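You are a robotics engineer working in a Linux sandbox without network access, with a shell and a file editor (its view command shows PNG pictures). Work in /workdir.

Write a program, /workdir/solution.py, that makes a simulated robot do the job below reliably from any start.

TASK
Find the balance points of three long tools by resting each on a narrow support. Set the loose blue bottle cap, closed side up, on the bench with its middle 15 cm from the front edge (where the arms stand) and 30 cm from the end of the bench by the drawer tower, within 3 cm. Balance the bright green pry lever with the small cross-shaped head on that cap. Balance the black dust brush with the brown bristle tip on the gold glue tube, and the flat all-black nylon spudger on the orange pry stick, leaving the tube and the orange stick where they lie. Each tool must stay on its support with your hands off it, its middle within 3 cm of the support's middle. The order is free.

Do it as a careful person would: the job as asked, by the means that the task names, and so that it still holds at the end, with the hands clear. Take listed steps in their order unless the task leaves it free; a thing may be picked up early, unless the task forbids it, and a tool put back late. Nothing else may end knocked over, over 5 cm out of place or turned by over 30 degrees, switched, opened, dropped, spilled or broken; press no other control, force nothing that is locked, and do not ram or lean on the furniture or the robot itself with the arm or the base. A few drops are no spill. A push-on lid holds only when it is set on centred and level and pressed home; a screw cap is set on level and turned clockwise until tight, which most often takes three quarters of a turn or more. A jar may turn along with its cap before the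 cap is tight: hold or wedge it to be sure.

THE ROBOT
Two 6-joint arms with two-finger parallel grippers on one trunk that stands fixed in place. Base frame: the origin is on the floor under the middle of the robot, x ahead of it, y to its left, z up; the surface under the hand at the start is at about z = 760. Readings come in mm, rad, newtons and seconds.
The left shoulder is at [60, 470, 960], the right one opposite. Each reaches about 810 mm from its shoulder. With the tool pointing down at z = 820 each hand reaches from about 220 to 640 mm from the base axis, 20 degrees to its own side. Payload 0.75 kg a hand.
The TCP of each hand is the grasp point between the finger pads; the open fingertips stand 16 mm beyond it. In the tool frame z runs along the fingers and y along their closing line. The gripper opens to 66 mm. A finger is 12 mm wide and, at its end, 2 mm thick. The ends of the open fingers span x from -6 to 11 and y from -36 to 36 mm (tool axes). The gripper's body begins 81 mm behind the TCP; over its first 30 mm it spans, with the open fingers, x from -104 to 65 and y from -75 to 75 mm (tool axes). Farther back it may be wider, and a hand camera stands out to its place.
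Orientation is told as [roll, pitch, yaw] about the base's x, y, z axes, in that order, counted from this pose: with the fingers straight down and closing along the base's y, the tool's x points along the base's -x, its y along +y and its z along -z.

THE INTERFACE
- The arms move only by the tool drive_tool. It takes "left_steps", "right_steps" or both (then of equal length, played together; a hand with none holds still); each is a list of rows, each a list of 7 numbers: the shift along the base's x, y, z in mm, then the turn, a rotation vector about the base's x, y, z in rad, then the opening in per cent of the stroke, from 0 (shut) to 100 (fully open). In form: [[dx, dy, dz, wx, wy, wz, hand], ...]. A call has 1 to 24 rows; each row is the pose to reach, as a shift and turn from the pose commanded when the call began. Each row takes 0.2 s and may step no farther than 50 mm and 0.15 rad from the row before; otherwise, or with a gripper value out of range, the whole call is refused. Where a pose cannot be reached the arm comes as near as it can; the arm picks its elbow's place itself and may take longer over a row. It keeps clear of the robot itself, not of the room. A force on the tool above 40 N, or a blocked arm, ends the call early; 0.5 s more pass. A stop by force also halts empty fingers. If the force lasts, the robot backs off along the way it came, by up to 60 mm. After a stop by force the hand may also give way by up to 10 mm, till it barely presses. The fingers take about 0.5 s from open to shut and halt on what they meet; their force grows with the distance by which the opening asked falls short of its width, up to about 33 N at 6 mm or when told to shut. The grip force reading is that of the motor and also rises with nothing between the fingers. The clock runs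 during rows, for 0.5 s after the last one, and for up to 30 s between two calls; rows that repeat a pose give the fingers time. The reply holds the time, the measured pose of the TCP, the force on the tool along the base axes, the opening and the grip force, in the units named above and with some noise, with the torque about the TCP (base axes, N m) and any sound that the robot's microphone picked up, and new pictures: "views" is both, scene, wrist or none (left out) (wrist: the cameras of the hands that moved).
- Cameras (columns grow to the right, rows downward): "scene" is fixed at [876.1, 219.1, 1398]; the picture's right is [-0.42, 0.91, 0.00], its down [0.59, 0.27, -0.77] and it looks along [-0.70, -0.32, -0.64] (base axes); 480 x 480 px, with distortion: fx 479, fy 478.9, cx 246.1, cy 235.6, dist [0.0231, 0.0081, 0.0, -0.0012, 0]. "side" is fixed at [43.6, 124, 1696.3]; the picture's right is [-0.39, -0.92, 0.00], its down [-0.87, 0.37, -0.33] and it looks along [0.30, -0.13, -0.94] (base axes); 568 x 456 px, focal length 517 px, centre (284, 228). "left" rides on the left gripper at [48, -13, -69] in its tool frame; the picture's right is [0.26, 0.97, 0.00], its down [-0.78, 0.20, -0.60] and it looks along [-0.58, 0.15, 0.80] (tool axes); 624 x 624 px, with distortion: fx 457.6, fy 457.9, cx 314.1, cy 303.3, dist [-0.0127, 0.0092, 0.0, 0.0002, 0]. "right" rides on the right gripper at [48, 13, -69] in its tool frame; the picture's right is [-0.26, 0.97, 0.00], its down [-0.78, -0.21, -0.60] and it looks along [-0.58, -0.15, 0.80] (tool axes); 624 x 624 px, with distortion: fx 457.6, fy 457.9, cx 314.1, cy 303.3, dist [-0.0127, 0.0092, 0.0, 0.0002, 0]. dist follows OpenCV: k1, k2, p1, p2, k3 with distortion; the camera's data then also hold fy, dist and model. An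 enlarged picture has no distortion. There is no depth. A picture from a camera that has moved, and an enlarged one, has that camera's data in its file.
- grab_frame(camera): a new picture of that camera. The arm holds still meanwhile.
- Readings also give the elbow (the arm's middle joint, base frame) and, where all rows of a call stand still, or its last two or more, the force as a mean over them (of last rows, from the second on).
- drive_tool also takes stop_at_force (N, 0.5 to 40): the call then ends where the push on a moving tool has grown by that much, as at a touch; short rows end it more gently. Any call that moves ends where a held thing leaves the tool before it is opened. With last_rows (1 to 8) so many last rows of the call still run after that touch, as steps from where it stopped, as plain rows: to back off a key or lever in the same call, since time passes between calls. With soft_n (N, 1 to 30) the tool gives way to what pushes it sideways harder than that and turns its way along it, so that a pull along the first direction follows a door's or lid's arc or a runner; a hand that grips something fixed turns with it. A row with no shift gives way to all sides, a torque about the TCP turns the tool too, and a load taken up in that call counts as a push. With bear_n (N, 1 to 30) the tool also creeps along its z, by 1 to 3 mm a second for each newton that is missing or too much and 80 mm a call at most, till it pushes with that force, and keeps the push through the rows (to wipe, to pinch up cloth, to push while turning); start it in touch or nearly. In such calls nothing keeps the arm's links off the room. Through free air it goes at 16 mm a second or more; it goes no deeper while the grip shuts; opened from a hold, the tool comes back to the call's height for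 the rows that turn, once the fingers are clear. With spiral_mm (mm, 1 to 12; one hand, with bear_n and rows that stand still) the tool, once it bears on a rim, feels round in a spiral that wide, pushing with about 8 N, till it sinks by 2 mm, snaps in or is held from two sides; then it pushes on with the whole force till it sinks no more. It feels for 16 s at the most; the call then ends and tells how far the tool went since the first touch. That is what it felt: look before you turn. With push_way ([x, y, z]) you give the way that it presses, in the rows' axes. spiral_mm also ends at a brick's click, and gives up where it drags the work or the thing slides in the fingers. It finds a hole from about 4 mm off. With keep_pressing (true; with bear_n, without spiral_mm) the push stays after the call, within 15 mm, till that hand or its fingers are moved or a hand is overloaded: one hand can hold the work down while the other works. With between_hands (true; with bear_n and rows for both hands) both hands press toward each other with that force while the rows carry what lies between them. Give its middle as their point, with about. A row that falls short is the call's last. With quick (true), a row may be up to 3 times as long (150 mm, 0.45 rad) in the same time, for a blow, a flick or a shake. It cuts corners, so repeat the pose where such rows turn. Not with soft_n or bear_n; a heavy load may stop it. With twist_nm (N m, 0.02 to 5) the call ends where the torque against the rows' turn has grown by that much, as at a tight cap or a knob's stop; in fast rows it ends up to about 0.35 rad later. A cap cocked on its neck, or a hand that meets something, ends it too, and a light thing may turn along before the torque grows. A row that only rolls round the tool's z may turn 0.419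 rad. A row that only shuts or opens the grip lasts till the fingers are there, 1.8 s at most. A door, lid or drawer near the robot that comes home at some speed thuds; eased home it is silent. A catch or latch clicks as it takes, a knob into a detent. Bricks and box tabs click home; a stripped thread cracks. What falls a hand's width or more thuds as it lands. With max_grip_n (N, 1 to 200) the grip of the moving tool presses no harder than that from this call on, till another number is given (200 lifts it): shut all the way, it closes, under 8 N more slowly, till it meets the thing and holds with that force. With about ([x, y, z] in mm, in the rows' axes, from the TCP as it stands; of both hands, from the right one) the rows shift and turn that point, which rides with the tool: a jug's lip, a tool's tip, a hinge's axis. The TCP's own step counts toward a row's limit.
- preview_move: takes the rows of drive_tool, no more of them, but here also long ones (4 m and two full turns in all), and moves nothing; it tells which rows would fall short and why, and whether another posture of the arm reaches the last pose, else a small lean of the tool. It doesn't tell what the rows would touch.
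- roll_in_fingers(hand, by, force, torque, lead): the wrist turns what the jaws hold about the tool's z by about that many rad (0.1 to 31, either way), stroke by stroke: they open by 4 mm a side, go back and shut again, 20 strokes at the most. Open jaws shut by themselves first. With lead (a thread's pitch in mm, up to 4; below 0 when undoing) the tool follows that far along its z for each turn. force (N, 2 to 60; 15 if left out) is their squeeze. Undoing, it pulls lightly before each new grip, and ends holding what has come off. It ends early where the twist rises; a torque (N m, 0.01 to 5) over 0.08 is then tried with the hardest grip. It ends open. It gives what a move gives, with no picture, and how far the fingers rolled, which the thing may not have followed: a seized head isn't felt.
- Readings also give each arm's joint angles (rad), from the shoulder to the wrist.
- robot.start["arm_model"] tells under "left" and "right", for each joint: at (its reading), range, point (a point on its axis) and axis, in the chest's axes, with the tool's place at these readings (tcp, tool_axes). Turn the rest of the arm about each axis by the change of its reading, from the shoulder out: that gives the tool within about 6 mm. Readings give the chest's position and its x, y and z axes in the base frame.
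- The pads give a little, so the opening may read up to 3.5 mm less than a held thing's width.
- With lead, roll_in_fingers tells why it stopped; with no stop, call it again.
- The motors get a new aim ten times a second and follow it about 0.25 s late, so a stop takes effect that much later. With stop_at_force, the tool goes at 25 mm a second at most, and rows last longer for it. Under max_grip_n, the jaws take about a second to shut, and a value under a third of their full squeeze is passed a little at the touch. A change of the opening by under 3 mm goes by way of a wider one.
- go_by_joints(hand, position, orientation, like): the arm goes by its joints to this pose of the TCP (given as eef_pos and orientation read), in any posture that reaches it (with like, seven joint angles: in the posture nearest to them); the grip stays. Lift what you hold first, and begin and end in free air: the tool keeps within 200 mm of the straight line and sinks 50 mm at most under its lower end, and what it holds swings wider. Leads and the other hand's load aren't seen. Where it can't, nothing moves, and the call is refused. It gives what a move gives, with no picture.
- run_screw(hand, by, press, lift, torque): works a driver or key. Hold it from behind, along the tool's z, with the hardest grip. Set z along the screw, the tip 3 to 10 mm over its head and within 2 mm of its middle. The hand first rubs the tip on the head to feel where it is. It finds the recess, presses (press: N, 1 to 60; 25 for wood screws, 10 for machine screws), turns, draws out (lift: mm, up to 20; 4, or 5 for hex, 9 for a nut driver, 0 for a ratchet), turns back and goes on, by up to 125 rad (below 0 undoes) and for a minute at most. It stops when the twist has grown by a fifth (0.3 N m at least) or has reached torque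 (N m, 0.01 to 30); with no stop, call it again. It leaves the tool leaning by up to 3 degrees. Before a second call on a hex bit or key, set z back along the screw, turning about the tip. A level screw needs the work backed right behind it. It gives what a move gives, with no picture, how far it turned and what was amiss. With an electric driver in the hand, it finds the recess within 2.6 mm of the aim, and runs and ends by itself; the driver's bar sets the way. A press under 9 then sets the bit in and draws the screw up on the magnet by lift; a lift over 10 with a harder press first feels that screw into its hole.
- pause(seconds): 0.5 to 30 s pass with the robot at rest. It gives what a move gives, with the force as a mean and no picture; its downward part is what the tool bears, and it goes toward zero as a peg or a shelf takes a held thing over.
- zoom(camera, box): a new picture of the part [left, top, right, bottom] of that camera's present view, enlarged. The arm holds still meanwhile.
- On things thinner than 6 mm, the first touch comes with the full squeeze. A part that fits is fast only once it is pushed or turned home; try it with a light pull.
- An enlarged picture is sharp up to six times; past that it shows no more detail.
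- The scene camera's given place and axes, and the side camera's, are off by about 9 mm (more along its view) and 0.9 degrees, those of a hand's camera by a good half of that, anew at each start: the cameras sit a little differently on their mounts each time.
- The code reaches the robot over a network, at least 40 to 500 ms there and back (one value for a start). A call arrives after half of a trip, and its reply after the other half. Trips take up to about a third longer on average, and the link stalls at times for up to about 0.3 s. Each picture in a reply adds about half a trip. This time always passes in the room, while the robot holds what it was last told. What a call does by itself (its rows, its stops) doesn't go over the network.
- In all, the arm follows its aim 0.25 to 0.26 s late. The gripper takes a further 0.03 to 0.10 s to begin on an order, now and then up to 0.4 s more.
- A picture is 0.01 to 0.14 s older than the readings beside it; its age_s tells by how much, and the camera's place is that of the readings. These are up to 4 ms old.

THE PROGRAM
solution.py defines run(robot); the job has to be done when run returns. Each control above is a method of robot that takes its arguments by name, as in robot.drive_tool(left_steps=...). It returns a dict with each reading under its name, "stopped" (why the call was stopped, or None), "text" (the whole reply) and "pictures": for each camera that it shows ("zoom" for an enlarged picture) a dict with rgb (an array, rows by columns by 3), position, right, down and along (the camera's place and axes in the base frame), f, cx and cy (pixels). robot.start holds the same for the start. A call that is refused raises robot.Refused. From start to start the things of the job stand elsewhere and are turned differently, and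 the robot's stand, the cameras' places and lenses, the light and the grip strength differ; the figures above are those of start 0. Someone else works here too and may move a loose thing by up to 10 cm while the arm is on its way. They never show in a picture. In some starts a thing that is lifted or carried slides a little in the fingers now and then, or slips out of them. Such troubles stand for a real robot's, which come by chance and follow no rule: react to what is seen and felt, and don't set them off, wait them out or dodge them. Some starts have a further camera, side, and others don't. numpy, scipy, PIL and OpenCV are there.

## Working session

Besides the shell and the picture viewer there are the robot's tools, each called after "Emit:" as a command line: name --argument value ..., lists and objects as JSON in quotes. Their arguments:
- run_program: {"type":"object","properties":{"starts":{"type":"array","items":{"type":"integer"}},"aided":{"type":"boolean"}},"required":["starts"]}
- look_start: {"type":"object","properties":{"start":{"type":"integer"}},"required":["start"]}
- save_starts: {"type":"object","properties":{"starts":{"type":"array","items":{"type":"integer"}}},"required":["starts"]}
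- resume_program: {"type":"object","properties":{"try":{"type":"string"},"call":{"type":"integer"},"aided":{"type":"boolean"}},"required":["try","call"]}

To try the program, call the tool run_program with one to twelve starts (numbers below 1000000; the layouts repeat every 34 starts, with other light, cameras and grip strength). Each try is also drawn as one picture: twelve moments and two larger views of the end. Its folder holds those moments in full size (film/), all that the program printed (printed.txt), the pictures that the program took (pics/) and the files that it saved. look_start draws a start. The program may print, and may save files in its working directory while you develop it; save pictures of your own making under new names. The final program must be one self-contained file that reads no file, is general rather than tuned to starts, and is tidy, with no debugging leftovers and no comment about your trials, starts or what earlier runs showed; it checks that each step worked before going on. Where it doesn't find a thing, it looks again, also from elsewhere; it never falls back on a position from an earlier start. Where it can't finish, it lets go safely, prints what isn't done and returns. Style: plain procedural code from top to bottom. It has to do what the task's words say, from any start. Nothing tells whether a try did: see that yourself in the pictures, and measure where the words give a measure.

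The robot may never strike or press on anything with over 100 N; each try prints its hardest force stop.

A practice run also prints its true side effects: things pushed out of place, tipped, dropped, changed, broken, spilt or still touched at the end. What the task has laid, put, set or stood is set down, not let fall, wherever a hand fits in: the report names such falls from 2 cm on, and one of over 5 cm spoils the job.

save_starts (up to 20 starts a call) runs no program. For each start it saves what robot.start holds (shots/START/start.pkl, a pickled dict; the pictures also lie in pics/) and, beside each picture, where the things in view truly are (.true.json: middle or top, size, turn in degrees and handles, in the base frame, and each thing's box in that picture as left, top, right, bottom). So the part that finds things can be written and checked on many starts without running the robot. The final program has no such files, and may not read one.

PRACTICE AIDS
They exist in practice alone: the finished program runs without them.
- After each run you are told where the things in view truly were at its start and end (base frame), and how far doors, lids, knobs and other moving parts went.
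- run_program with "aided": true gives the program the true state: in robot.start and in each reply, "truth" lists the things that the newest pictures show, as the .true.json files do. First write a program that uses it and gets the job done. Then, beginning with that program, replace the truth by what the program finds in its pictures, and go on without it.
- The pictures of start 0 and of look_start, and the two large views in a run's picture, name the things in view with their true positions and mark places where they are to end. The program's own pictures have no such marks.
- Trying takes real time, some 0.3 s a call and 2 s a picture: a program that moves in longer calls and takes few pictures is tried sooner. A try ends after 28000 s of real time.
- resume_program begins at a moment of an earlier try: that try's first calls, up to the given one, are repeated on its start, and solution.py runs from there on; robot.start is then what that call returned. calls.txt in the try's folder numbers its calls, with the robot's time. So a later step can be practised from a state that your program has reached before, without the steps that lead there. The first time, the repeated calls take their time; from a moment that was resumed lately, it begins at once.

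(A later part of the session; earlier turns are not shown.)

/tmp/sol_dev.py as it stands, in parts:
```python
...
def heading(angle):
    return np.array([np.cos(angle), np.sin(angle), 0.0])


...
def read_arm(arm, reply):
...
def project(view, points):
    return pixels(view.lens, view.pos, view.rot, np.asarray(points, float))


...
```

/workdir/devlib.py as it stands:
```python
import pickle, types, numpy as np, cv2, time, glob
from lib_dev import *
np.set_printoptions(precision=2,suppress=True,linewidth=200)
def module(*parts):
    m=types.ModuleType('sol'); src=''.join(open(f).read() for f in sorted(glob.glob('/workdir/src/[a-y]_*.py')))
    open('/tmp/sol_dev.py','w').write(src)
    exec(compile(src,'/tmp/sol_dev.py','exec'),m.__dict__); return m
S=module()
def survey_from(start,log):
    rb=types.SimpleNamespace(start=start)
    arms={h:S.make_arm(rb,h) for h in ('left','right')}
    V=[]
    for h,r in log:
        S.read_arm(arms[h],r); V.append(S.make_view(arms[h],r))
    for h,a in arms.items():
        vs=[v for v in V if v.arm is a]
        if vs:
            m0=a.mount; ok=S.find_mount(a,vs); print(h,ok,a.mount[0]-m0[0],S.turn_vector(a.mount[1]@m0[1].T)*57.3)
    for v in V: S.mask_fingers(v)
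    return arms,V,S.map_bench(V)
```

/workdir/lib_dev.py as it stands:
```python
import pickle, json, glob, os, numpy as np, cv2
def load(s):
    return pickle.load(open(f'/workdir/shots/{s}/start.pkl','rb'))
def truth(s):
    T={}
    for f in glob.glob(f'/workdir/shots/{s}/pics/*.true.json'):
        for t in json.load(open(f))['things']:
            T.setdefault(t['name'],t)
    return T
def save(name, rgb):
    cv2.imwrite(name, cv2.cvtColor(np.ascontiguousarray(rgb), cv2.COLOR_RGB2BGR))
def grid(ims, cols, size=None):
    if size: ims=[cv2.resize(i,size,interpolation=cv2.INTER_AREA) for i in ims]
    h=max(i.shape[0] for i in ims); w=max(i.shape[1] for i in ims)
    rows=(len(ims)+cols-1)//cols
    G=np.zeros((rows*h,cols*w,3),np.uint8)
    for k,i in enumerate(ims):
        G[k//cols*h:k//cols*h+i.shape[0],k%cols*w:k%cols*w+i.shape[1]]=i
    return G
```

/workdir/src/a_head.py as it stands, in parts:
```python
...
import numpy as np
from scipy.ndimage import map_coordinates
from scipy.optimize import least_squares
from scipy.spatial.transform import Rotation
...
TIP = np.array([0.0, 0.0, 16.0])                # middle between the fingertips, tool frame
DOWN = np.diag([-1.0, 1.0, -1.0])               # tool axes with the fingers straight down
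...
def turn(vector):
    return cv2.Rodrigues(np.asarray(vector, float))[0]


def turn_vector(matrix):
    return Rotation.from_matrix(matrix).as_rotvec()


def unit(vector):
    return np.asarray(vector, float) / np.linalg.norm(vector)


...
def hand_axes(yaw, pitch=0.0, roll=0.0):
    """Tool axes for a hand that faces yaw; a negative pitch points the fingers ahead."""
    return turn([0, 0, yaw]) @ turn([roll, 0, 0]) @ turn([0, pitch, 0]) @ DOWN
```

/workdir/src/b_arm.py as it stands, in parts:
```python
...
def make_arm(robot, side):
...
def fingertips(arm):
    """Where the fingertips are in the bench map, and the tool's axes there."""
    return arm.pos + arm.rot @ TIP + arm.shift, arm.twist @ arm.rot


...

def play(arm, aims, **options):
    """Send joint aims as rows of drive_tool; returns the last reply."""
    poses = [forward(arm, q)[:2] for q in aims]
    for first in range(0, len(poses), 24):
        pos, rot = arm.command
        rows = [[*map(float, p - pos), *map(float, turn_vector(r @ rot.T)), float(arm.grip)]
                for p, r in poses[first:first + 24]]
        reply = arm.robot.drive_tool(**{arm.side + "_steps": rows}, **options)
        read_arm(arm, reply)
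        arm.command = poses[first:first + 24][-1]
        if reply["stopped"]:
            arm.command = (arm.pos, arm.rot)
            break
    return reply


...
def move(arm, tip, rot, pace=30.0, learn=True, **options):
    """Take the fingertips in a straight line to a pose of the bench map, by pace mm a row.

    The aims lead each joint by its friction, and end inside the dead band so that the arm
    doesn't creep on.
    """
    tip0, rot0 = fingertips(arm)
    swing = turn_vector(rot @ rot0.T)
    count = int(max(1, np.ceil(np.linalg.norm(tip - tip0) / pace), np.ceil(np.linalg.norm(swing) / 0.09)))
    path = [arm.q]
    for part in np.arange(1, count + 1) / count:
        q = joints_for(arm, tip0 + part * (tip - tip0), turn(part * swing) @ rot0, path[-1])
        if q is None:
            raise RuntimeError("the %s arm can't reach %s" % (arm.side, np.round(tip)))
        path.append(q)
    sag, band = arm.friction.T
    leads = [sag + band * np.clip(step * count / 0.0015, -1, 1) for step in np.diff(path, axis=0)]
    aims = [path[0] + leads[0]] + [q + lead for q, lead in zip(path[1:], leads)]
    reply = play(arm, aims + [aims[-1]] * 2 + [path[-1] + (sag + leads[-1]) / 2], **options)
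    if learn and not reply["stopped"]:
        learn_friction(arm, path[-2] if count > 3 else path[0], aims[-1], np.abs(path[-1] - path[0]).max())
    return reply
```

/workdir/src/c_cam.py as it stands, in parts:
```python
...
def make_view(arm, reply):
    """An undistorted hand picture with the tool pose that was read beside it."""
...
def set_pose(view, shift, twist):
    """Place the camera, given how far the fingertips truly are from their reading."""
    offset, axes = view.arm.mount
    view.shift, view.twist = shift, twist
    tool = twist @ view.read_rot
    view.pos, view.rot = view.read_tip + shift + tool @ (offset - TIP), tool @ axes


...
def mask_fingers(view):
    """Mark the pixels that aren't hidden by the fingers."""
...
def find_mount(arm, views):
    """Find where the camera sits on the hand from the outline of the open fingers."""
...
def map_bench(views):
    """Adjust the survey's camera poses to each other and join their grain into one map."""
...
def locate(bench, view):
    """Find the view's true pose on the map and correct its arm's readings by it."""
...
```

```bash
cd /workdir && python - <<'EOF'
import re
p='src/a_head.py'; s=open(p).read()
s=s.replace("from scipy.ndimage import map_coordinates\n","")
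s+='''

def hand_angles(rot):
    """The yaw, pitch and roll that hand_axes turns into these tool axes."""
    return Rotation.from_matrix(rot @ DOWN).as_euler("ZXY")[[0, 2, 1]]
'''
s=s.replace('''

def hand_angles''','''
def hand_angles''').replace("@ DOWN\n\ndef hand_angles","@ DOWN\n\n\ndef hand_angles")
open(p,'w').write(s)
p='src/b_arm.py'; s=open(p).read()
s=s.replace('''    swing = turn_vector(rot @ rot0.T)
''','''    angles = hand_angles(rot0)
    swing = hand_angles(rot) - angles
''').replace("turn(part * swing) @ rot0, path[-1])","hand_axes(*(angles + part * swing)), path[-1])")
s=s.replace('''def play(arm''','''def strain(arm, tip, rot):
    """How awkward that pose is for the arm: zero at ease, infinite beyond its reach."""
    shoulder, elbow, wrist = arm.points[[1, 2, 4]]
    to_wrist = tip - arm.shift + arm.twist.T @ rot @ (arm.tool.T @ (wrist - arm.tcp) - TIP)
    spare = np.linalg.norm(elbow - shoulder) + np.linalg.norm(wrist - elbow) - np.linalg.norm(to_wrist - shoulder)
    if spare < 12 or to_wrist[0] < 150 or abs(hand_angles(rot)[0]) > 1.8:
        return np.inf
    return (max(0.0, 45 - spare) / 60) ** 2 + (max(0.0, 230 - to_wrist[0]) / 150) ** 2


def play(arm''')
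open(p,'w').write(s)
EOF
tail -12 src/a_head.py
cat > src/z_data.py <<'EOF'
import pickle
def run(robot):
    LOG=[]
    L,R=make_arm(robot,'left'),make_arm(robot,'right')
    T={}
    def note(r):
        for t in r.get('truth') or []:
            T[t['name']]=t
    note(robot.start)
    def go(arm,p,rot,tag=None,**k):
        r=move(arm,np.array(p,float),rot,**(dict(k,views='wrist') if tag else k))
        if r['stopped']: print('stopped',tag,r['stopped'])
        if tag:
            note(r); LOG.append((tag,arm.side,{k:v for k,v in r.items() if k!='text'})); return make_view(arm,r)
    for arm in (L,R):
        t,a=fingertips(arm); move(arm,np.r_[t[:2],max(t[2],985)],a)
    V=[go(L,(320,330,975),hand_axes(0,.45),'survey')]
    for p,yaw,pitch in (((320,-430,975),0,.45),((320,-300,975),0,.45),((320,-170,975),0,.45),((330,-70,955),.5,.3)):
        V.append(go(R,p,hand_axes(yaw,pitch),'survey'))
    go(R,(300,-330,975),hand_axes(0))
    for p,yaw,pitch in (((320,200,975),0,.45),((310,90,965),0,.4),((330,60,955),-.5,.3)):
        V.append(go(L,p,hand_axes(yaw,pitch),'survey'))
    for arm in (L,R): find_mount(arm,[v for v in V if v.arm is arm])
    for v in V: mask_fingers(v)
    bench=map_bench(V)
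    def shot(arm,p,rot,tag,**k):
        v=go(arm,p,rot,tag,**k); mask_fingers(v); set_pose(v,arm.shift,arm.twist); s0=arm.shift
        ok=locate(bench,v)
        if not ok: print('not located',tag)
    last=L
    for name in ('pry stick','nylon spudger','dust brush','glue tube','bottle cap','pry lever'):
        c=np.array(T[name]['centre'])
        arm=L if c[1]>0 else R
        if arm is not last:
            t,a=fingertips(last); go(last,np.r_[t[:2],950],a); go(last,(300,330*last.sign,975),hand_axes(0)); last=arm
        for side in (-1,1):
            best=None
            for pitch in np.arange(.3,-.5,-.1):
                for roll in np.arange(-.4,.41,.1):
                    rot=hand_axes(0,pitch,roll); tip=c-110*rot@unit(TIP*[0,1,1]-arm.mount[0]*[1,0,1])+[0,45*side,0]
                    cost=strain(arm,tip,rot)+(pitch-.25)**2+roll**2
                    if best is None or cost<best[0]: best=(cost,tip,rot)
            shot(arm,best[1],best[2],name)
        if name in('nylon spudger','pry lever'):
            rot=hand_axes(0,-.3 if c[0]>330 else 0); arm.grip=18/66*100
            for h in (60,30,15,8):
                shot(arm,np.r_[c[0]+20,c[1],760+h],rot,name+' down',pace=15)
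            arm.grip=100; go(arm,np.r_[c[0]+20,c[1],860],rot)
    pickle.dump((LOG,T,robot.start['arm_model']),open('log.pkl','wb'))
EOF
cat src/a_head.py src/b_arm.py src/c_cam.py src/z_data.py > solution.py
python - <<'EOF'
import sys; sys.path.insert(0,'/workdir')
from devlib import *
# rank camera quality over the saved starts
for s in range(40):
    st=load(s); o=[]
    for c in ('left','right'):
        im=st['pictures'][c]['rgb'].astype(np.float32).mean(2)
        hp=im-cv2.GaussianBlur(im,(0,0),1); 
        o+= [round(float(np.median(np.abs(hp))),2), round(float(np.percentile(np.abs(cv2.Laplacian(cv2.GaussianBlur(im,(0,0),.7),cv2.CV_32F)),99.5)),1), int(np.median(im))]
    print(s,o,end=' | ')
EOF
```

```text
def heading(angle):
    return np.array([np.cos(angle), np.sin(angle), 0.0])


def hand_axes(yaw, pitch=0.0, roll=0.0):
    """Tool axes for a hand that faces yaw; a negative pitch points the fingers ahead."""
    return turn([0, 0, yaw]) @ turn([roll, 0, 0]) @ turn([0, pitch, 0]) @ DOWN


def hand_angles(rot):
    """The yaw, pitch and roll that hand_axes turns into these tool axes."""
    return Rotation.from_matrix(rot @ DOWN).as_euler("ZXY")[[0, 2, 1]]
0 [1.24, 63.5, 97, 0.93, 39.2, 93] | 1 [1.29, 51.9, 86, 0.89, 19.0, 85] | 2 [1.21, 46.5, 90, 1.38, 32.1, 117] | 3 [0.76, 30.9, 64, 0.77, 24.9, 101] | 4 [1.33, 59.5, 101, 1.02, 33.0, 100] | 5 [1.09, 45.4, 99, 1.07, 22.5, 86] | 6 [0.92, 39.1, 52, 1.03, 19.0, 104] | 7 [1.07, 36.3, 66, 1.13, 21.9, 89] | 8 [0.9, 31.7, 99, 0.78, 25.7, 98] | 9 [1.53, 28.9, 103, 1.02, 31.6, 99] | 10 [1.63, 36.8, 71, 0.9, 24.4, 97] | 11 [1.0, 62.1, 64, 0.83, 30.4, 102] | 12 [0.99, 47.5, 62, 1.29, 32.1, 92] | 13 [1.53, 37.9, 60, 1.29, 45.7, 100] | 14 [1.52, 36.1, 79, 0.77, 26.4, 88] | 15 [1.69, 51.4, 85, 1.41, 34.3, 94] | 16 [1.23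, 25.9, 80, 0.75, 21.8, 99] | 17 [1.25, 47.4, 103, 1.03, 42.2, 94] | 18 [1.08, 46.8, 71, 1.54, 27.2, 81] | 19 [1.22, 47.6, 65, 0.62, 26.7, 88] | 20 [1.05, 40.3, 88, 0.97, 25.5, 96] | 21 [1.18, 50.7, 70, 0.89, 26.4, 77] | 22 [1.37, 50.6, 55, 0.87, 29.1, 84] | 23 [0.82, 34.3, 52, 0.66, 21.0, 104] | 24 [1.15, 46.8, 76, 1.35, 26.3, 87] | 25 [1.63, 55.0, 85, 1.05, 30.4, 85] | 26 [1.1, 38.1, 83, 1.17, 48.3, 96] | 27 [1.13, 28.8, 102, 0.6, 27.0, 89] | 28 [1.48, 44.2, 107, 1.31, 36.6, 107] | 29 [1.66, 65.1, 99, 0.73, 23.2, 91] | 30 [0.94, 50.1, 52, 1.1, 26.1, 82] | 31 [0.92, 37.8, 88, 0.77, 26.7, 76] | 32 [1.61, 53.6, 92, 1.14, 46.2, 98] | 33 [0.82, 36.4, 52, 0.65, 24.5, 87] | 34 [1.5, 32.2, 62, 0.97, 30.5, 101] | 35 [1.39, 31.7, 97, 0.85, 30.2, 91] | 36 [0.84, 52.6, 46, 1.45, 29.5, 99] | 37 [0.82, 32.1, 96, 0.88, 32.2, 84] | 38 [1.81, 46.9, 68, 1.19, 42.3, 87] | 39 [1.43, 51.3, 78, 1.03, 48.9, 99] | 
```

Emit:
run_program --starts '[23,0,31,10]' --aided true

```text
start 23: the program ran to its end; ended at 89 s after 35 calls; force stops 0; side effects: none; picture: runs/008_start23/film.png
truly, at the start (base frame, mm): bottle cap middle [470.0, -210.0, 768.0], turned -90.0 degrees; repair bench top [410.0, 310.0, 760.0], turned -90.0 degrees; pry lever middle [354.0, -251.0, 762.0], turned -90.0 degrees; dust brush middle [313.0, 10.0, 764.0], turned -90.0 degrees; glue tube middle [391.0, -93.0, 769.0], turned 0.0 degrees; nylon spudger middle [308.0, 219.0, 762.0], turned -90.0 degrees; pry stick middle [292.0, 72.0, 761.0], turned 11.0 degrees; glue cap middle [391.0, -52.0, 769.0], turned 0.0 degrees; charger switch middle [564.0, -216.0, 783.0], turned to -12.0 degrees (shut -12.0, open 12.0); water bottle middle [540.0, -446.0, 844.0], turned 71.0 degrees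; screw dish middle [515.0, 75.0, 767.0], turned -90.0 degrees; screen cloth middle [569.0, -327.0, 763.0], its own corners [[496.0, -268.0, 763.0], [511.0, -395.0, 765.0], [639.0, -385.0, 763.0], [623.0, -258.0, 763.0]], 100% lying open; battery charger middle [640.0, -190.0, 787.0], turned -93.0 degrees; battery clip middle [672.0, -192.0, 813.0], turned to -0.0 degrees (shut 0.0, open 100.0); warming plate switch middle [622.0, -65.0, 791.0], turned to -12.0 degrees (shut -12.0, open 12.0); temperature dial middle [613.0, -28.0, 790.0], turned to 0.0 degrees (shut 0.0, open 120.0)
truly, at the end (base frame, mm): bottle cap middle [470.0, -210.0, 768.0], turned -90.0 degrees; repair bench top [410.0, 310.0, 760.0], turned -90.0 degrees; pry lever middle [354.0, -251.0, 762.0], turned -90.0 degrees; dust brush middle [313.0, 10.0, 764.0], turned -90.0 degrees; glue tube middle [391.0, -93.0, 769.0], turned 0.0 degrees; nylon spudger middle [308.0, 219.0, 762.0], turned -90.0 degrees; pry stick middle [292.0, 72.0, 761.0], turned 11.0 degrees; charger switch middle [564.0, -216.0, 783.0], turned to -12.0 degrees (shut -12.0, open 12.0); glue cap middle [391.0, -52.0, 769.0], turned 0.0 degrees; screen cloth middle [569.0, -327.0, 763.0], its own corners [[496.0, -268.0, 763.0], [511.0, -395.0, 765.0], [639.0, -385.0, 763.0], [623.0, -258.0, 763.0]], 100% lying open; water bottle middle [540.0, -446.0, 844.0], turned 71.0 degrees; battery charger middle [640.0, -190.0, 787.0], turned -93.0 degrees; battery clip middle [672.0, -192.0, 813.0], turned to -0.0 degrees (shut 0.0, open 100.0); warming plate switch middle [622.0, -65.0, 791.0], turned to -12.0 degrees (shut -12.0, open 12.0); temperature dial middle [613.0, -28.0, 790.0], turned to 0.0 degrees (shut 0.0, open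 120.0); screw dish middle [515.0, 75.0, 767.0], turned -90.0 degrees
truly, parts that move: charger switch turns from -12 (shut) to 12 (open) degrees: -12 at the start, -12 to -12 on the way, -12 at the end; battery clip turns from 0 (shut) to 100 (open) degrees: -0 at the start, -0 to -0 on the way, -0 at the end; warming plate switch turns from -12 (shut) to 12 (open) degrees: -12 at the start, -12 to -12 on the way, -12 at the end; temperature dial turns from 0 (shut) to 120 (open) degrees: 0 at the start, 0 to 0 on the way, 0 at the end; bath lid turns from 0 (shut) to 100 (open) degrees: -0 at the start, -0 to -0 on the way, -0 at the end; start key slides from 0 (shut) to 2 (open) mm: -0 at the start, -0 to -0 on the way, -0 at the end; wallet flap turns from 178 (shut) to 0 (open) degrees: 0 at the start, 0 to 0 on the way, 0 at the end; minus contact pin slides from 0 (shut) to 1 (open) mm: -0 at the start, -0 to -0 on the way, -0 at the end

start 0: the program ran to its end; ended at 97 s after 35 calls; force stops 0; side effects: none; picture: runs/008_start0/film.png
truly, at the start (base frame, mm): bottle cap middle [470.0, -160.0, 768.0], turned -90.0 degrees; repair bench top [410.0, 360.0, 760.0], turned -90.0 degrees; pry lever middle [406.0, -352.0, 762.0], turned -90.0 degrees; dust brush middle [286.0, 107.0, 764.0], turned -90.0 degrees; glue tube middle [391.0, -43.0, 769.0], turned 0.0 degrees; nylon spudger middle [285.0, 138.0, 762.0], turned -90.0 degrees; pry stick middle [400.0, 201.0, 761.0], turned -155.0 degrees; charger switch middle [564.0, -166.0, 783.0], turned to -12.0 degrees (shut -12.0, open 12.0); glue cap middle [391.0, -2.0, 769.0], turned 0.0 degrees; screen cloth middle [569.0, -277.0, 763.0], its own corners [[496.0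, -218.0, 763.0], [511.0, -345.0, 765.0], [639.0, -335.0, 763.0], [623.0, -208.0, 763.0]], 100% lying open; screw dish middle [515.0, 125.0, 767.0], turned -90.0 degrees; water bottle middle [527.0, -402.0, 844.0], turned 155.0 degrees; battery charger middle [640.0, -140.0, 787.0], turned -93.0 degrees; battery clip middle [672.0, -142.0, 813.0], turned to -0.0 degrees (shut 0.0, open 100.0); warming plate switch middle [622.0, -15.0, 791.0], turned to -12.0 degrees (shut -12.0, open 12.0); temperature dial middle [613.0, 22.0, 790.0], turned to 0.0 degrees (shut 0.0, open 120.0)
truly, at the end (base frame, mm): bottle cap middle [470.0, -160.0, 768.0], turned -90.0 degrees; repair bench top [410.0, 360.0, 760.0], turned -90.0 degrees; pry lever middle [406.0, -352.0, 762.0], turned -90.0 degrees; dust brush middle [286.0, 105.0, 763.0], turned -90.0 degrees; glue tube middle [391.0, -43.0, 769.0], turned 0.0 degrees; nylon spudger middle [285.0, 138.0, 762.0], turned -90.0 degrees; pry stick middle [400.0, 201.0, 761.0], turned -155.0 degrees; water bottle middle [527.0, -402.0, 844.0], turned 155.0 degrees; screen cloth middle [569.0, -277.0, 763.0], its own corners [[496.0, -218.0, 763.0], [511.0, -345.0, 765.0], [639.0, -335.0, 763.0], [623.0, -208.0, 763.0]], 100% lying open; charger switch middle [564.0, -166.0, 783.0], turned to -12.0 degrees (shut -12.0, open 12.0); start key middle [709.0, -371.0, 787.0], slid to -0.0 (shut 0.0, open 2.0); battery charger middle [640.0, -140.0, 787.0], turned -93.0 degrees; battery clip middle [672.0, -142.0, 813.0], turned to -0.0 degrees (shut 0.0, open 100.0); bath lid middle [767.0, -335.0, 877.0], turned to -0.0 degrees (shut 0.0, open 100.0); ultrasonic bath middle [770.0, -335.0, 816.0], turned -90.0 degrees; glue cap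 middle [391.0, -2.0, 769.0], turned 0.0 degrees
truly, parts that move: charger switch turns from -12 (shut) to 12 (open) degrees: -12 at the start, -12 to -12 on the way, -12 at the end; battery clip turns from 0 (shut) to 100 (open) degrees: -0 at the start, -0 to -0 on the way, -0 at the end; warming plate switch turns from -12 (shut) to 12 (open) degrees: -12 at the start, -12 to -12 on the way, -12 at the end; temperature dial turns from 0 (shut) to 120 (open) degrees: 0 at the start, 0 to 0 on the way, 0 at the end; start key slides from 0 (shut) to 2 (open) mm: -0 at the start, -0 to -0 on the way, -0 at the end; wallet flap turns from 178 (shut) to 0 (open) degrees: 0 at the start, 0 to 0 on the way, 0 at the end; minus contact pin slides from 0 (shut) to 1 (open) mm: -0 at the start, -0 to -0 on the way, -0 at the end; plus contact pin slides from 0 (shut) to 1 (open) mm: -0 at the start, -0 to -0 on the way, -0 at the end

start 31: the program ran to its end; ended at 98 s after 35 calls; force stops 0; side effects: none; picture: runs/008_start31/film.png
truly, at the start (base frame, mm): bottle cap middle [520.0, -160.0, 768.0], turned -90.0 degrees; repair bench top [460.0, 360.0, 760.0], turned -90.0 degrees; pry lever middle [440.0, -294.0, 762.0], turned -90.0 degrees; dust brush middle [539.0, 60.0, 764.0], turned -90.0 degrees; glue tube middle [441.0, -43.0, 769.0], turned 0.0 degrees; nylon spudger middle [370.0, 110.0, 762.0], turned -90.0 degrees; pry stick middle [491.0, 207.0, 761.0], turned 175.0 degrees; glue cap middle [441.0, -2.0, 769.0], turned 0.0 degrees; water bottle middle [591.0, -401.0, 844.0], turned -126.0 degrees; charger switch middle [614.0, -166.0, 783.0], turned to -12.0 degrees (shut -12.0, open 12.0); screen cloth middle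 [619.0, -277.0, 763.0], its own corners [[546.0, -218.0, 763.0], [561.0, -345.0, 765.0], [689.0, -335.0, 763.0], [673.0, -208.0, 763.0]], 100% lying open; screw dish middle [565.0, 125.0, 767.0], turned -90.0 degrees; battery charger middle [690.0, -140.0, 787.0], turned -93.0 degrees; battery clip middle [722.0, -142.0, 813.0], turned to -0.0 degrees (shut 0.0, open 100.0); temperature dial middle [663.0, 22.0, 790.0], turned to 0.0 degrees (shut 0.0, open 120.0); warming plate switch middle [672.0, -15.0, 791.0], turned to -12.0 degrees (shut -12.0, open 12.0)
truly, at the end (base frame, mm): bottle cap middle [520.0, -160.0, 768.0], turned -90.0 degrees; repair bench top [460.0, 360.0, 760.0], turned -90.0 degrees; pry lever middle [440.0, -294.0, 762.0], turned -90.0 degrees; dust brush middle [539.0, 60.0, 764.0], turned -90.0 degrees; glue tube middle [441.0, -43.0, 769.0], turned 0.0 degrees; nylon spudger middle [370.0, 110.0, 762.0], turned -90.0 degrees; pry stick middle [491.0, 207.0, 761.0], turned 175.0 degrees; water bottle middle [591.0, -401.0, 844.0], turned -126.0 degrees; screen cloth middle [619.0, -277.0, 763.0], its own corners [[546.0, -218.0, 763.0], [561.0, -345.0, 765.0], [689.0, -335.0, 763.0], [673.0, -208.0, 763.0]], 100% lying open; charger switch middle [614.0, -166.0, 783.0], turned to -12.0 degrees (shut -12.0, open 12.0); battery charger middle [690.0, -140.0, 787.0], turned -93.0 degrees; glue cap middle [441.0, -2.0, 769.0], turned 0.0 degrees; battery clip middle [722.0, -142.0, 813.0], turned to -0.0 degrees (shut 0.0, open 100.0); start key middle [759.0, -371.0, 787.0], slid to -0.0 (shut 0.0, open 2.0); warming plate switch middle [672.0, -15.0, 791.0], turned to -12.0 degrees (shut -12.0, open 12.0); bath lid middle [818.0, -335.0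, 877.0], turned to -0.0 degrees (shut 0.0, open 100.0)
truly, parts that move: charger switch turns from -12 (shut) to 12 (open) degrees: -12 at the start, -12 to -12 on the way, -12 at the end; battery clip turns from 0 (shut) to 100 (open) degrees: -0 at the start, -0 to -0 on the way, -0 at the end; temperature dial turns from 0 (shut) to 120 (open) degrees: 0 at the start, 0 to 0 on the way, 0 at the end; warming plate switch turns from -12 (shut) to 12 (open) degrees: -12 at the start, -12 to -12 on the way, -12 at the end; wallet flap turns from 178 (shut) to 0 (open) degrees: 0 at the start, 0 to 0 on the way, 0 at the end; minus contact pin slides from 0 (shut) to 1 (open) mm: -0 at the start, -0 to -0 on the way, -0 at the end; plus contact pin slides from 0 (shut) to 1 (open) mm: -0 at the start, -0 to -0 on the way, -0 at the end; bath lid turns from 0 (shut) to 100 (open) degrees: -0 at the start, -0 to -0 on the way, -0 at the end

start 10: the program ran to its end; ended at 104 s after 35 calls; force stops 0; side effects: none; picture: runs/008_start10/film.png
truly, at the start (base frame, mm): bottle cap middle [470.0, -210.0, 768.0], turned -90.0 degrees; repair bench top [410.0, 310.0, 760.0], turned -90.0 degrees; pry lever middle [436.0, -293.0, 762.0], turned -90.0 degrees; dust brush middle [334.0, 55.0, 764.0], turned -90.0 degrees; glue tube middle [391.0, -93.0, 769.0], turned 0.0 degrees; nylon spudger middle [295.0, 142.0, 762.0], turned -90.0 degrees; pry stick middle [433.0, 154.0, 761.0], turned -40.0 degrees; water bottle middle [532.0, -452.0, 844.0], turned -25.0 degrees; glue cap middle [391.0, -52.0, 769.0], turned 0.0 degrees; screw dish middle [515.0, 75.0, 767.0], turned -90.0 degrees; charger switch middle [564.0, -216.0,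 783.0], turned to -12.0 degrees (shut -12.0, open 12.0); screen cloth middle [569.0, -327.0, 763.0], its own corners [[496.0, -268.0, 763.0], [511.0, -395.0, 765.0], [639.0, -385.0, 763.0], [623.0, -258.0, 763.0]], 100% lying open; battery charger middle [640.0, -190.0, 787.0], turned -93.0 degrees; battery clip middle [672.0, -192.0, 813.0], turned to -0.0 degrees (shut 0.0, open 100.0); temperature dial middle [613.0, -28.0, 790.0], turned to 0.0 degrees (shut 0.0, open 120.0); warming plate switch middle [622.0, -65.0, 791.0], turned to -12.0 degrees (shut -12.0, open 12.0)
truly, at the end (base frame, mm): bottle cap middle [470.0, -210.0, 768.0], turned -90.0 degrees; repair bench top [410.0, 310.0, 760.0], turned -90.0 degrees; pry lever middle [436.0, -293.0, 762.0], turned -90.0 degrees; dust brush middle [334.0, 55.0, 764.0], turned -90.0 degrees; glue tube middle [391.0, -93.0, 769.0], turned 0.0 degrees; nylon spudger middle [295.0, 142.0, 762.0], turned -90.0 degrees; pry stick middle [433.0, 154.0, 761.0], turned -40.0 degrees; charger switch middle [564.0, -216.0, 783.0], turned to -12.0 degrees (shut -12.0, open 12.0); screen cloth middle [569.0, -327.0, 763.0], its own corners [[496.0, -268.0, 763.0], [511.0, -395.0, 765.0], [639.0, -385.0, 763.0], [623.0, -258.0, 763.0]], 100% lying open; water bottle middle [532.0, -452.0, 844.0], turned -25.0 degrees; battery charger middle [640.0, -190.0, 787.0], turned -93.0 degrees; battery clip middle [672.0, -192.0, 813.0], turned to -0.0 degrees (shut 0.0, open 100.0); glue cap middle [391.0, -52.0, 769.0], turned 0.0 degrees; warming plate switch middle [622.0, -65.0, 791.0], turned to -12.0 degrees (shut -12.0, open 12.0); start key middle [709.0, -421.0, 787.0], slid to -0.0 (shut 0.0, open 2.0); temperature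 dial middle [613.0, -28.0, 790.0], turned to 0.0 degrees (shut 0.0, open 120.0)
truly, parts that move: charger switch turns from -12 (shut) to 12 (open) degrees: -12 at the start, -12 to -12 on the way, -12 at the end; battery clip turns from 0 (shut) to 100 (open) degrees: -0 at the start, -0 to -0 on the way, -0 at the end; temperature dial turns from 0 (shut) to 120 (open) degrees: 0 at the start, 0 to 0 on the way, 0 at the end; warming plate switch turns from -12 (shut) to 12 (open) degrees: -12 at the start, -12 to -12 on the way, -12 at the end; start key slides from 0 (shut) to 2 (open) mm: -0 at the start, -0 to -0 on the way, -0 at the end; bath lid turns from 0 (shut) to 100 (open) degrees: -0 at the start, -0 to -0 on the way, -0 at the end; wallet flap turns from 178 (shut) to 0 (open) degrees: 0 at the start, 0 to 0 on the way, 0 at the end
```

```bash
cd /workdir && cat >> devlib.py <<'EOF'
import os
def dataset(s, run='008', fresh=False):
    """survey + located close views, cached"""
    cache=f'/tmp/ds_{run}_{s}.pkl'
    LOG,T,_=pickle.load(open(f'/workdir/runs/{run}_start{s}/log.pkl','rb'))
    if os.path.exists(cache) and not fresh: return (*pickle.load(open(cache,'rb')),T)
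    arms,V,bench=survey_from(load(s),[(h,r) for t,h,r in LOG if t=='survey'])
    for v in V: v.tag='survey'
    for t,h,r in LOG:
        if t=='survey': continue
        a=arms[h]; S.read_arm(a,r); v=S.make_view(a,r); S.mask_fingers(v); S.set_pose(v,a.shift,a.twist); v.ok=S.locate(bench,v); v.tag=t; V.append(v)
    for a in arms.values(): a.robot=None
    pickle.dump((arms,V,bench),open(cache,'wb'))
    return arms,V,bench,T
EOF
cat > t10.py <<'EOF'
from devlib import *
for s in (23,0,31,10):
    arms,V,bench,T=dataset(s)
    if s in (23,31):
      for v in V: print(v.tag,v.arm.side,v.shift,S.turn_vector(v.twist)*57.3,round(v.pos[2]-760))
    if s==23: save('v/a.png',grid([v.rgb//2+(v.rgb//2)*v.free[...,None] for v in V[8:]],5,(312,312)))
EOF
python t10.py
```

```text
left True [-5.53 -3.48 -0.96] [ 0.06 -0.13 -0.28]
right True [ 5.52  1.42 -7.37] [ 0.2  -0.49 -0.22]
survey left [3.63 1.22 3.72] [ 0.25 -1.1   3.22] 317
survey right [-1.64  1.86  6.47] [4.51 0.26 0.72] 332
survey right [-1.91  2.15  7.59] [4.08 1.23 0.69] 329
survey right [-0.92  1.44  8.12] [3.67 1.93 1.04] 330
survey right [-0.28 -1.26  6.03] [2.39 2.74 1.91] 305
survey left [ 1.85 -1.5   3.63] [ 0.1  -0.82  3.28] 313
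survey left [-0.14 -2.57  3.84] [-0.37 -0.5   3.24] 300
survey left [-0.58 -1.35  2.6 ] [-0.79 -0.83  2.96] 292
pry stick left [-1.32 -2.76  2.42] [-0.62 -0.59  3.4 ] 197
pry stick left [-0.42 -1.69  2.9 ] [-0.6  -0.68  3.51] 222
nylon spudger left [ 0.63 -0.63  2.61] [-0.3  -0.99  3.49] 208
nylon spudger left [1.9  1.07 2.58] [-0.28 -1.13  3.54] 208
nylon spudger down left [ 0.89 -0.1   2.25] [-1.25 -0.9   3.48] 148
nylon spudger down left [0.75 0.24 1.87] [-1.18 -1.02  3.42] 114
nylon spudger down left [0.75 0.35 1.82] [-1.2  -1.02  3.45] 102
nylon spudger down left [0.8  0.22 1.63] [-1.21 -1.07  3.6 ] 95
dust brush left [-1.74 -3.06  2.56] [-0.9  -0.24  3.38] 197
dust brush left [-0.87 -2.22  2.54] [-0.55 -0.71  3.42] 204
glue tube right [-0.94  0.29  4.95] [2.78 1.93 0.63] 216
glue tube right [-0.32 -0.29  3.63] [2.29 2.35 1.26] 211
bottle cap right [-0.62 -0.71  5.46] [3.44 1.23 0.8 ] 218
bottle cap right [ 0.14 -0.86  5.48] [3.25 1.74 1.38] 241
pry lever right [-2.82  0.73  5.17] [3.06 1.24 0.1 ] 216
pry lever right [-2.14  0.65  5.12] [2.88 1.79 0.29] 217
pry lever down right [-3.13 -7.9  -0.83] [ 0.71  1.69 -0.06] 125
pry lever down right [-2.45 -8.41 -0.41] [ 0.34  1.43 -0.36] 102
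pry lever down right [-2.03 -8.78 -0.4 ] [ 0.21  1.09 -0.44] 87
pry lever down right [-1.94 -8.9  -0.1 ] [ 0.06  0.95 -0.6 ] 81
left True [-7.66  0.72  5.58] [-0.2  -0.33  0.05]
right True [-3.14  4.92 -1.63] [0.13 0.06 0.45]
left True [-5.1   3.93  0.22] [-0.27 -0.07 -0.43]
right True [-6.88 -2.12  7.9 ] [-0.11 -0.42  0.43]
survey left [0.94 0.32 0.99] [ 0.3  -0.66  0.25] 315
survey right [-1.18 -0.03  2.49] [ 1.45 -0.38  1.53] 306
survey right [-0.76  0.54  2.02] [ 1.28 -0.27  1.46] 305
survey right [-0.32  0.94  0.78] [ 1.19 -0.25  1.44] 301
survey right [-0.12 -0.55 -0.52] [0.65 0.21 1.84] 282
survey left [ 0.57 -0.28  0.57] [ 0.14 -0.78  0.27] 309
survey left [ 0.32 -0.97  0.33] [-0.07 -0.75  0.35] 298
survey left [0.56 0.03 0.08] [-0.15 -0.79  0.21] 287
pry stick left [ 0.97 -0.67  0.4 ] [-0.   -0.79  0.09] 195
pry stick left [ 1.12 -0.22  0.87] [ 0.12 -0.83  0.19] 201
nylon spudger left [ 0.08 -0.86 -0.09] [-0.09 -0.76  0.22] 204
nylon spudger left [ 0.47 -0.24  0.11] [ 0.01 -0.81  0.15] 205
nylon spudger down left [-0.49 -1.46 -0.43] [-0.51 -0.57 -0.41] 127
nylon spudger down left [-0.21 -1.17 -0.48] [-0.63 -0.45 -0.55] 98
nylon spudger down left [-0.5  -1.31 -0.49] [-0.54 -0.57 -0.46] 83
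nylon spudger down left [-0.37 -1.6  -0.39] [-0.38 -0.55 -0.44] 75
dust brush left [ 0.71 -1.17  0.04] [-0.16 -0.72  0.22] 177
dust brush left [ 0.81 -0.92  0.49] [ 0.01 -0.71  0.11] 190
glue tube right [ 0.3  -0.39 -0.39] [ 0.63 -0.25  1.83] 193
glue tube right [ 0.39 -0.32 -0.87] [ 0.4  -0.65  1.79] 188
bottle cap right [ 0.25 -0.75  1.  ] [ 0.81 -0.31  1.78] 200
bottle cap right [ 0.43 -0.61  0.43] [ 0.49 -0.5   1.9 ] 190
pry lever right [-0.34 -0.79  1.89] [ 1.07 -0.35  1.61] 201
pry lever right [-0.32 -0.74  1.45] [ 1.01 -0.3   1.59] 198
pry lever down right [-1.06 -1.81  0.14] [-0.15 -0.18  1.92] 120
pry lever down right [-1.18 -2.07  0.48] [-0.28 -0.28  1.86] 92
pry lever down right [-1.14 -2.3   0.51] [-0.05 -0.24  2.06] 78
pry lever down right [-1.24 -2.27  0.47] [-0.15 -0.33  1.92] 72
left True [-1.26  1.27  4.18] [-0.16 -0.04 -0.91]
right True [-11.6    1.13  15.2 ] [ 0.28 -0.4  -0.16]
```

View /workdir/v/a.png

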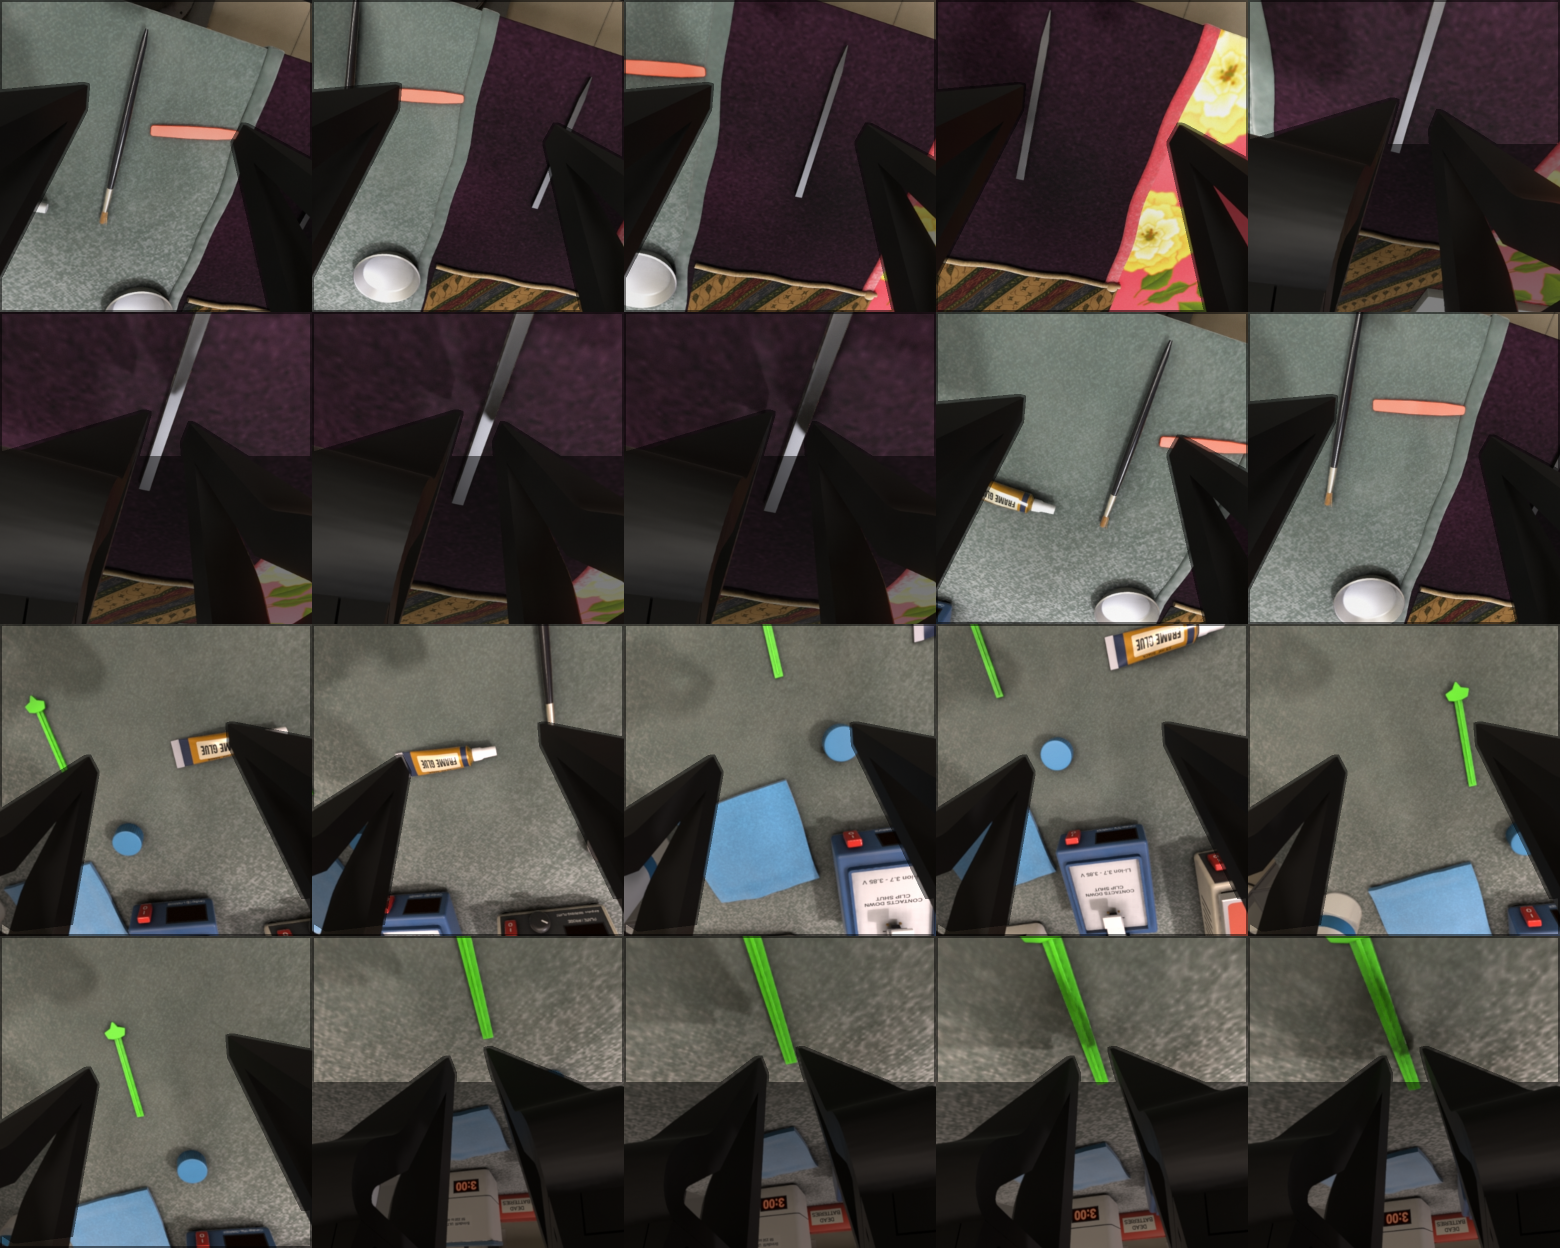

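```bash
cd /workdir && cat > t11.py <<'EOF'
from devlib import *
import sys
def strip(v,c,yaw,z,L,W,step=.15):
    d=S.heading(yaw); n=np.cross(S.UP,d)
    s=np.arange(-L,L,step); t=np.arange(W,-W,-step)
    P=np.r_[c[:2],z]+s[None,:,None]*d+t[:,None,None]*n
    im=cv2.remap(v.rgb,S.project(v,P).astype(np.float32),None,cv2.INTER_CUBIC)
    for k in range(-L//10*10+10,L,10):
        x=int((k+L)/step); cv2.line(im,(x,0),(x,8 if k else 20),(255,255,0),1); cv2.putText(im,str(k),(x+2,20),0,.35,(255,255,0))
    for k in range(-W//5*5+5,W,5):
        y=int((W-k)/step); cv2.line(im,(0,y),(8,y),(255,255,0),1)
    return im
ims=[]
for name,s,k,z,L,W in [('dust brush',23,0,763.5,100,10),('dust brush',0,0,763.5,100,10),('dust brush',10,1,763.5,100,10),('nylon spudger',23,0,762,100,10),('nylon spudger',31,0,762,100,10),('nylon spudger',0,1,762,100,10),('pry lever',31,0,762.5,100,15),('pry stick',23,1,762,100,10),('glue tube',10,1,769,100,20)]:
    arms,V,bench,T=dataset(s)
    v=[v for v in V if v.tag==name][k]
    yaw=np.radians(T[name]['yaw']+90)
    ims.append(strip(v,np.array(T[name]['centre']),yaw,z,L,W))
save('v/a.png',np.vstack(ims))
EOF
python t11.py
```

```text
(no output)
```

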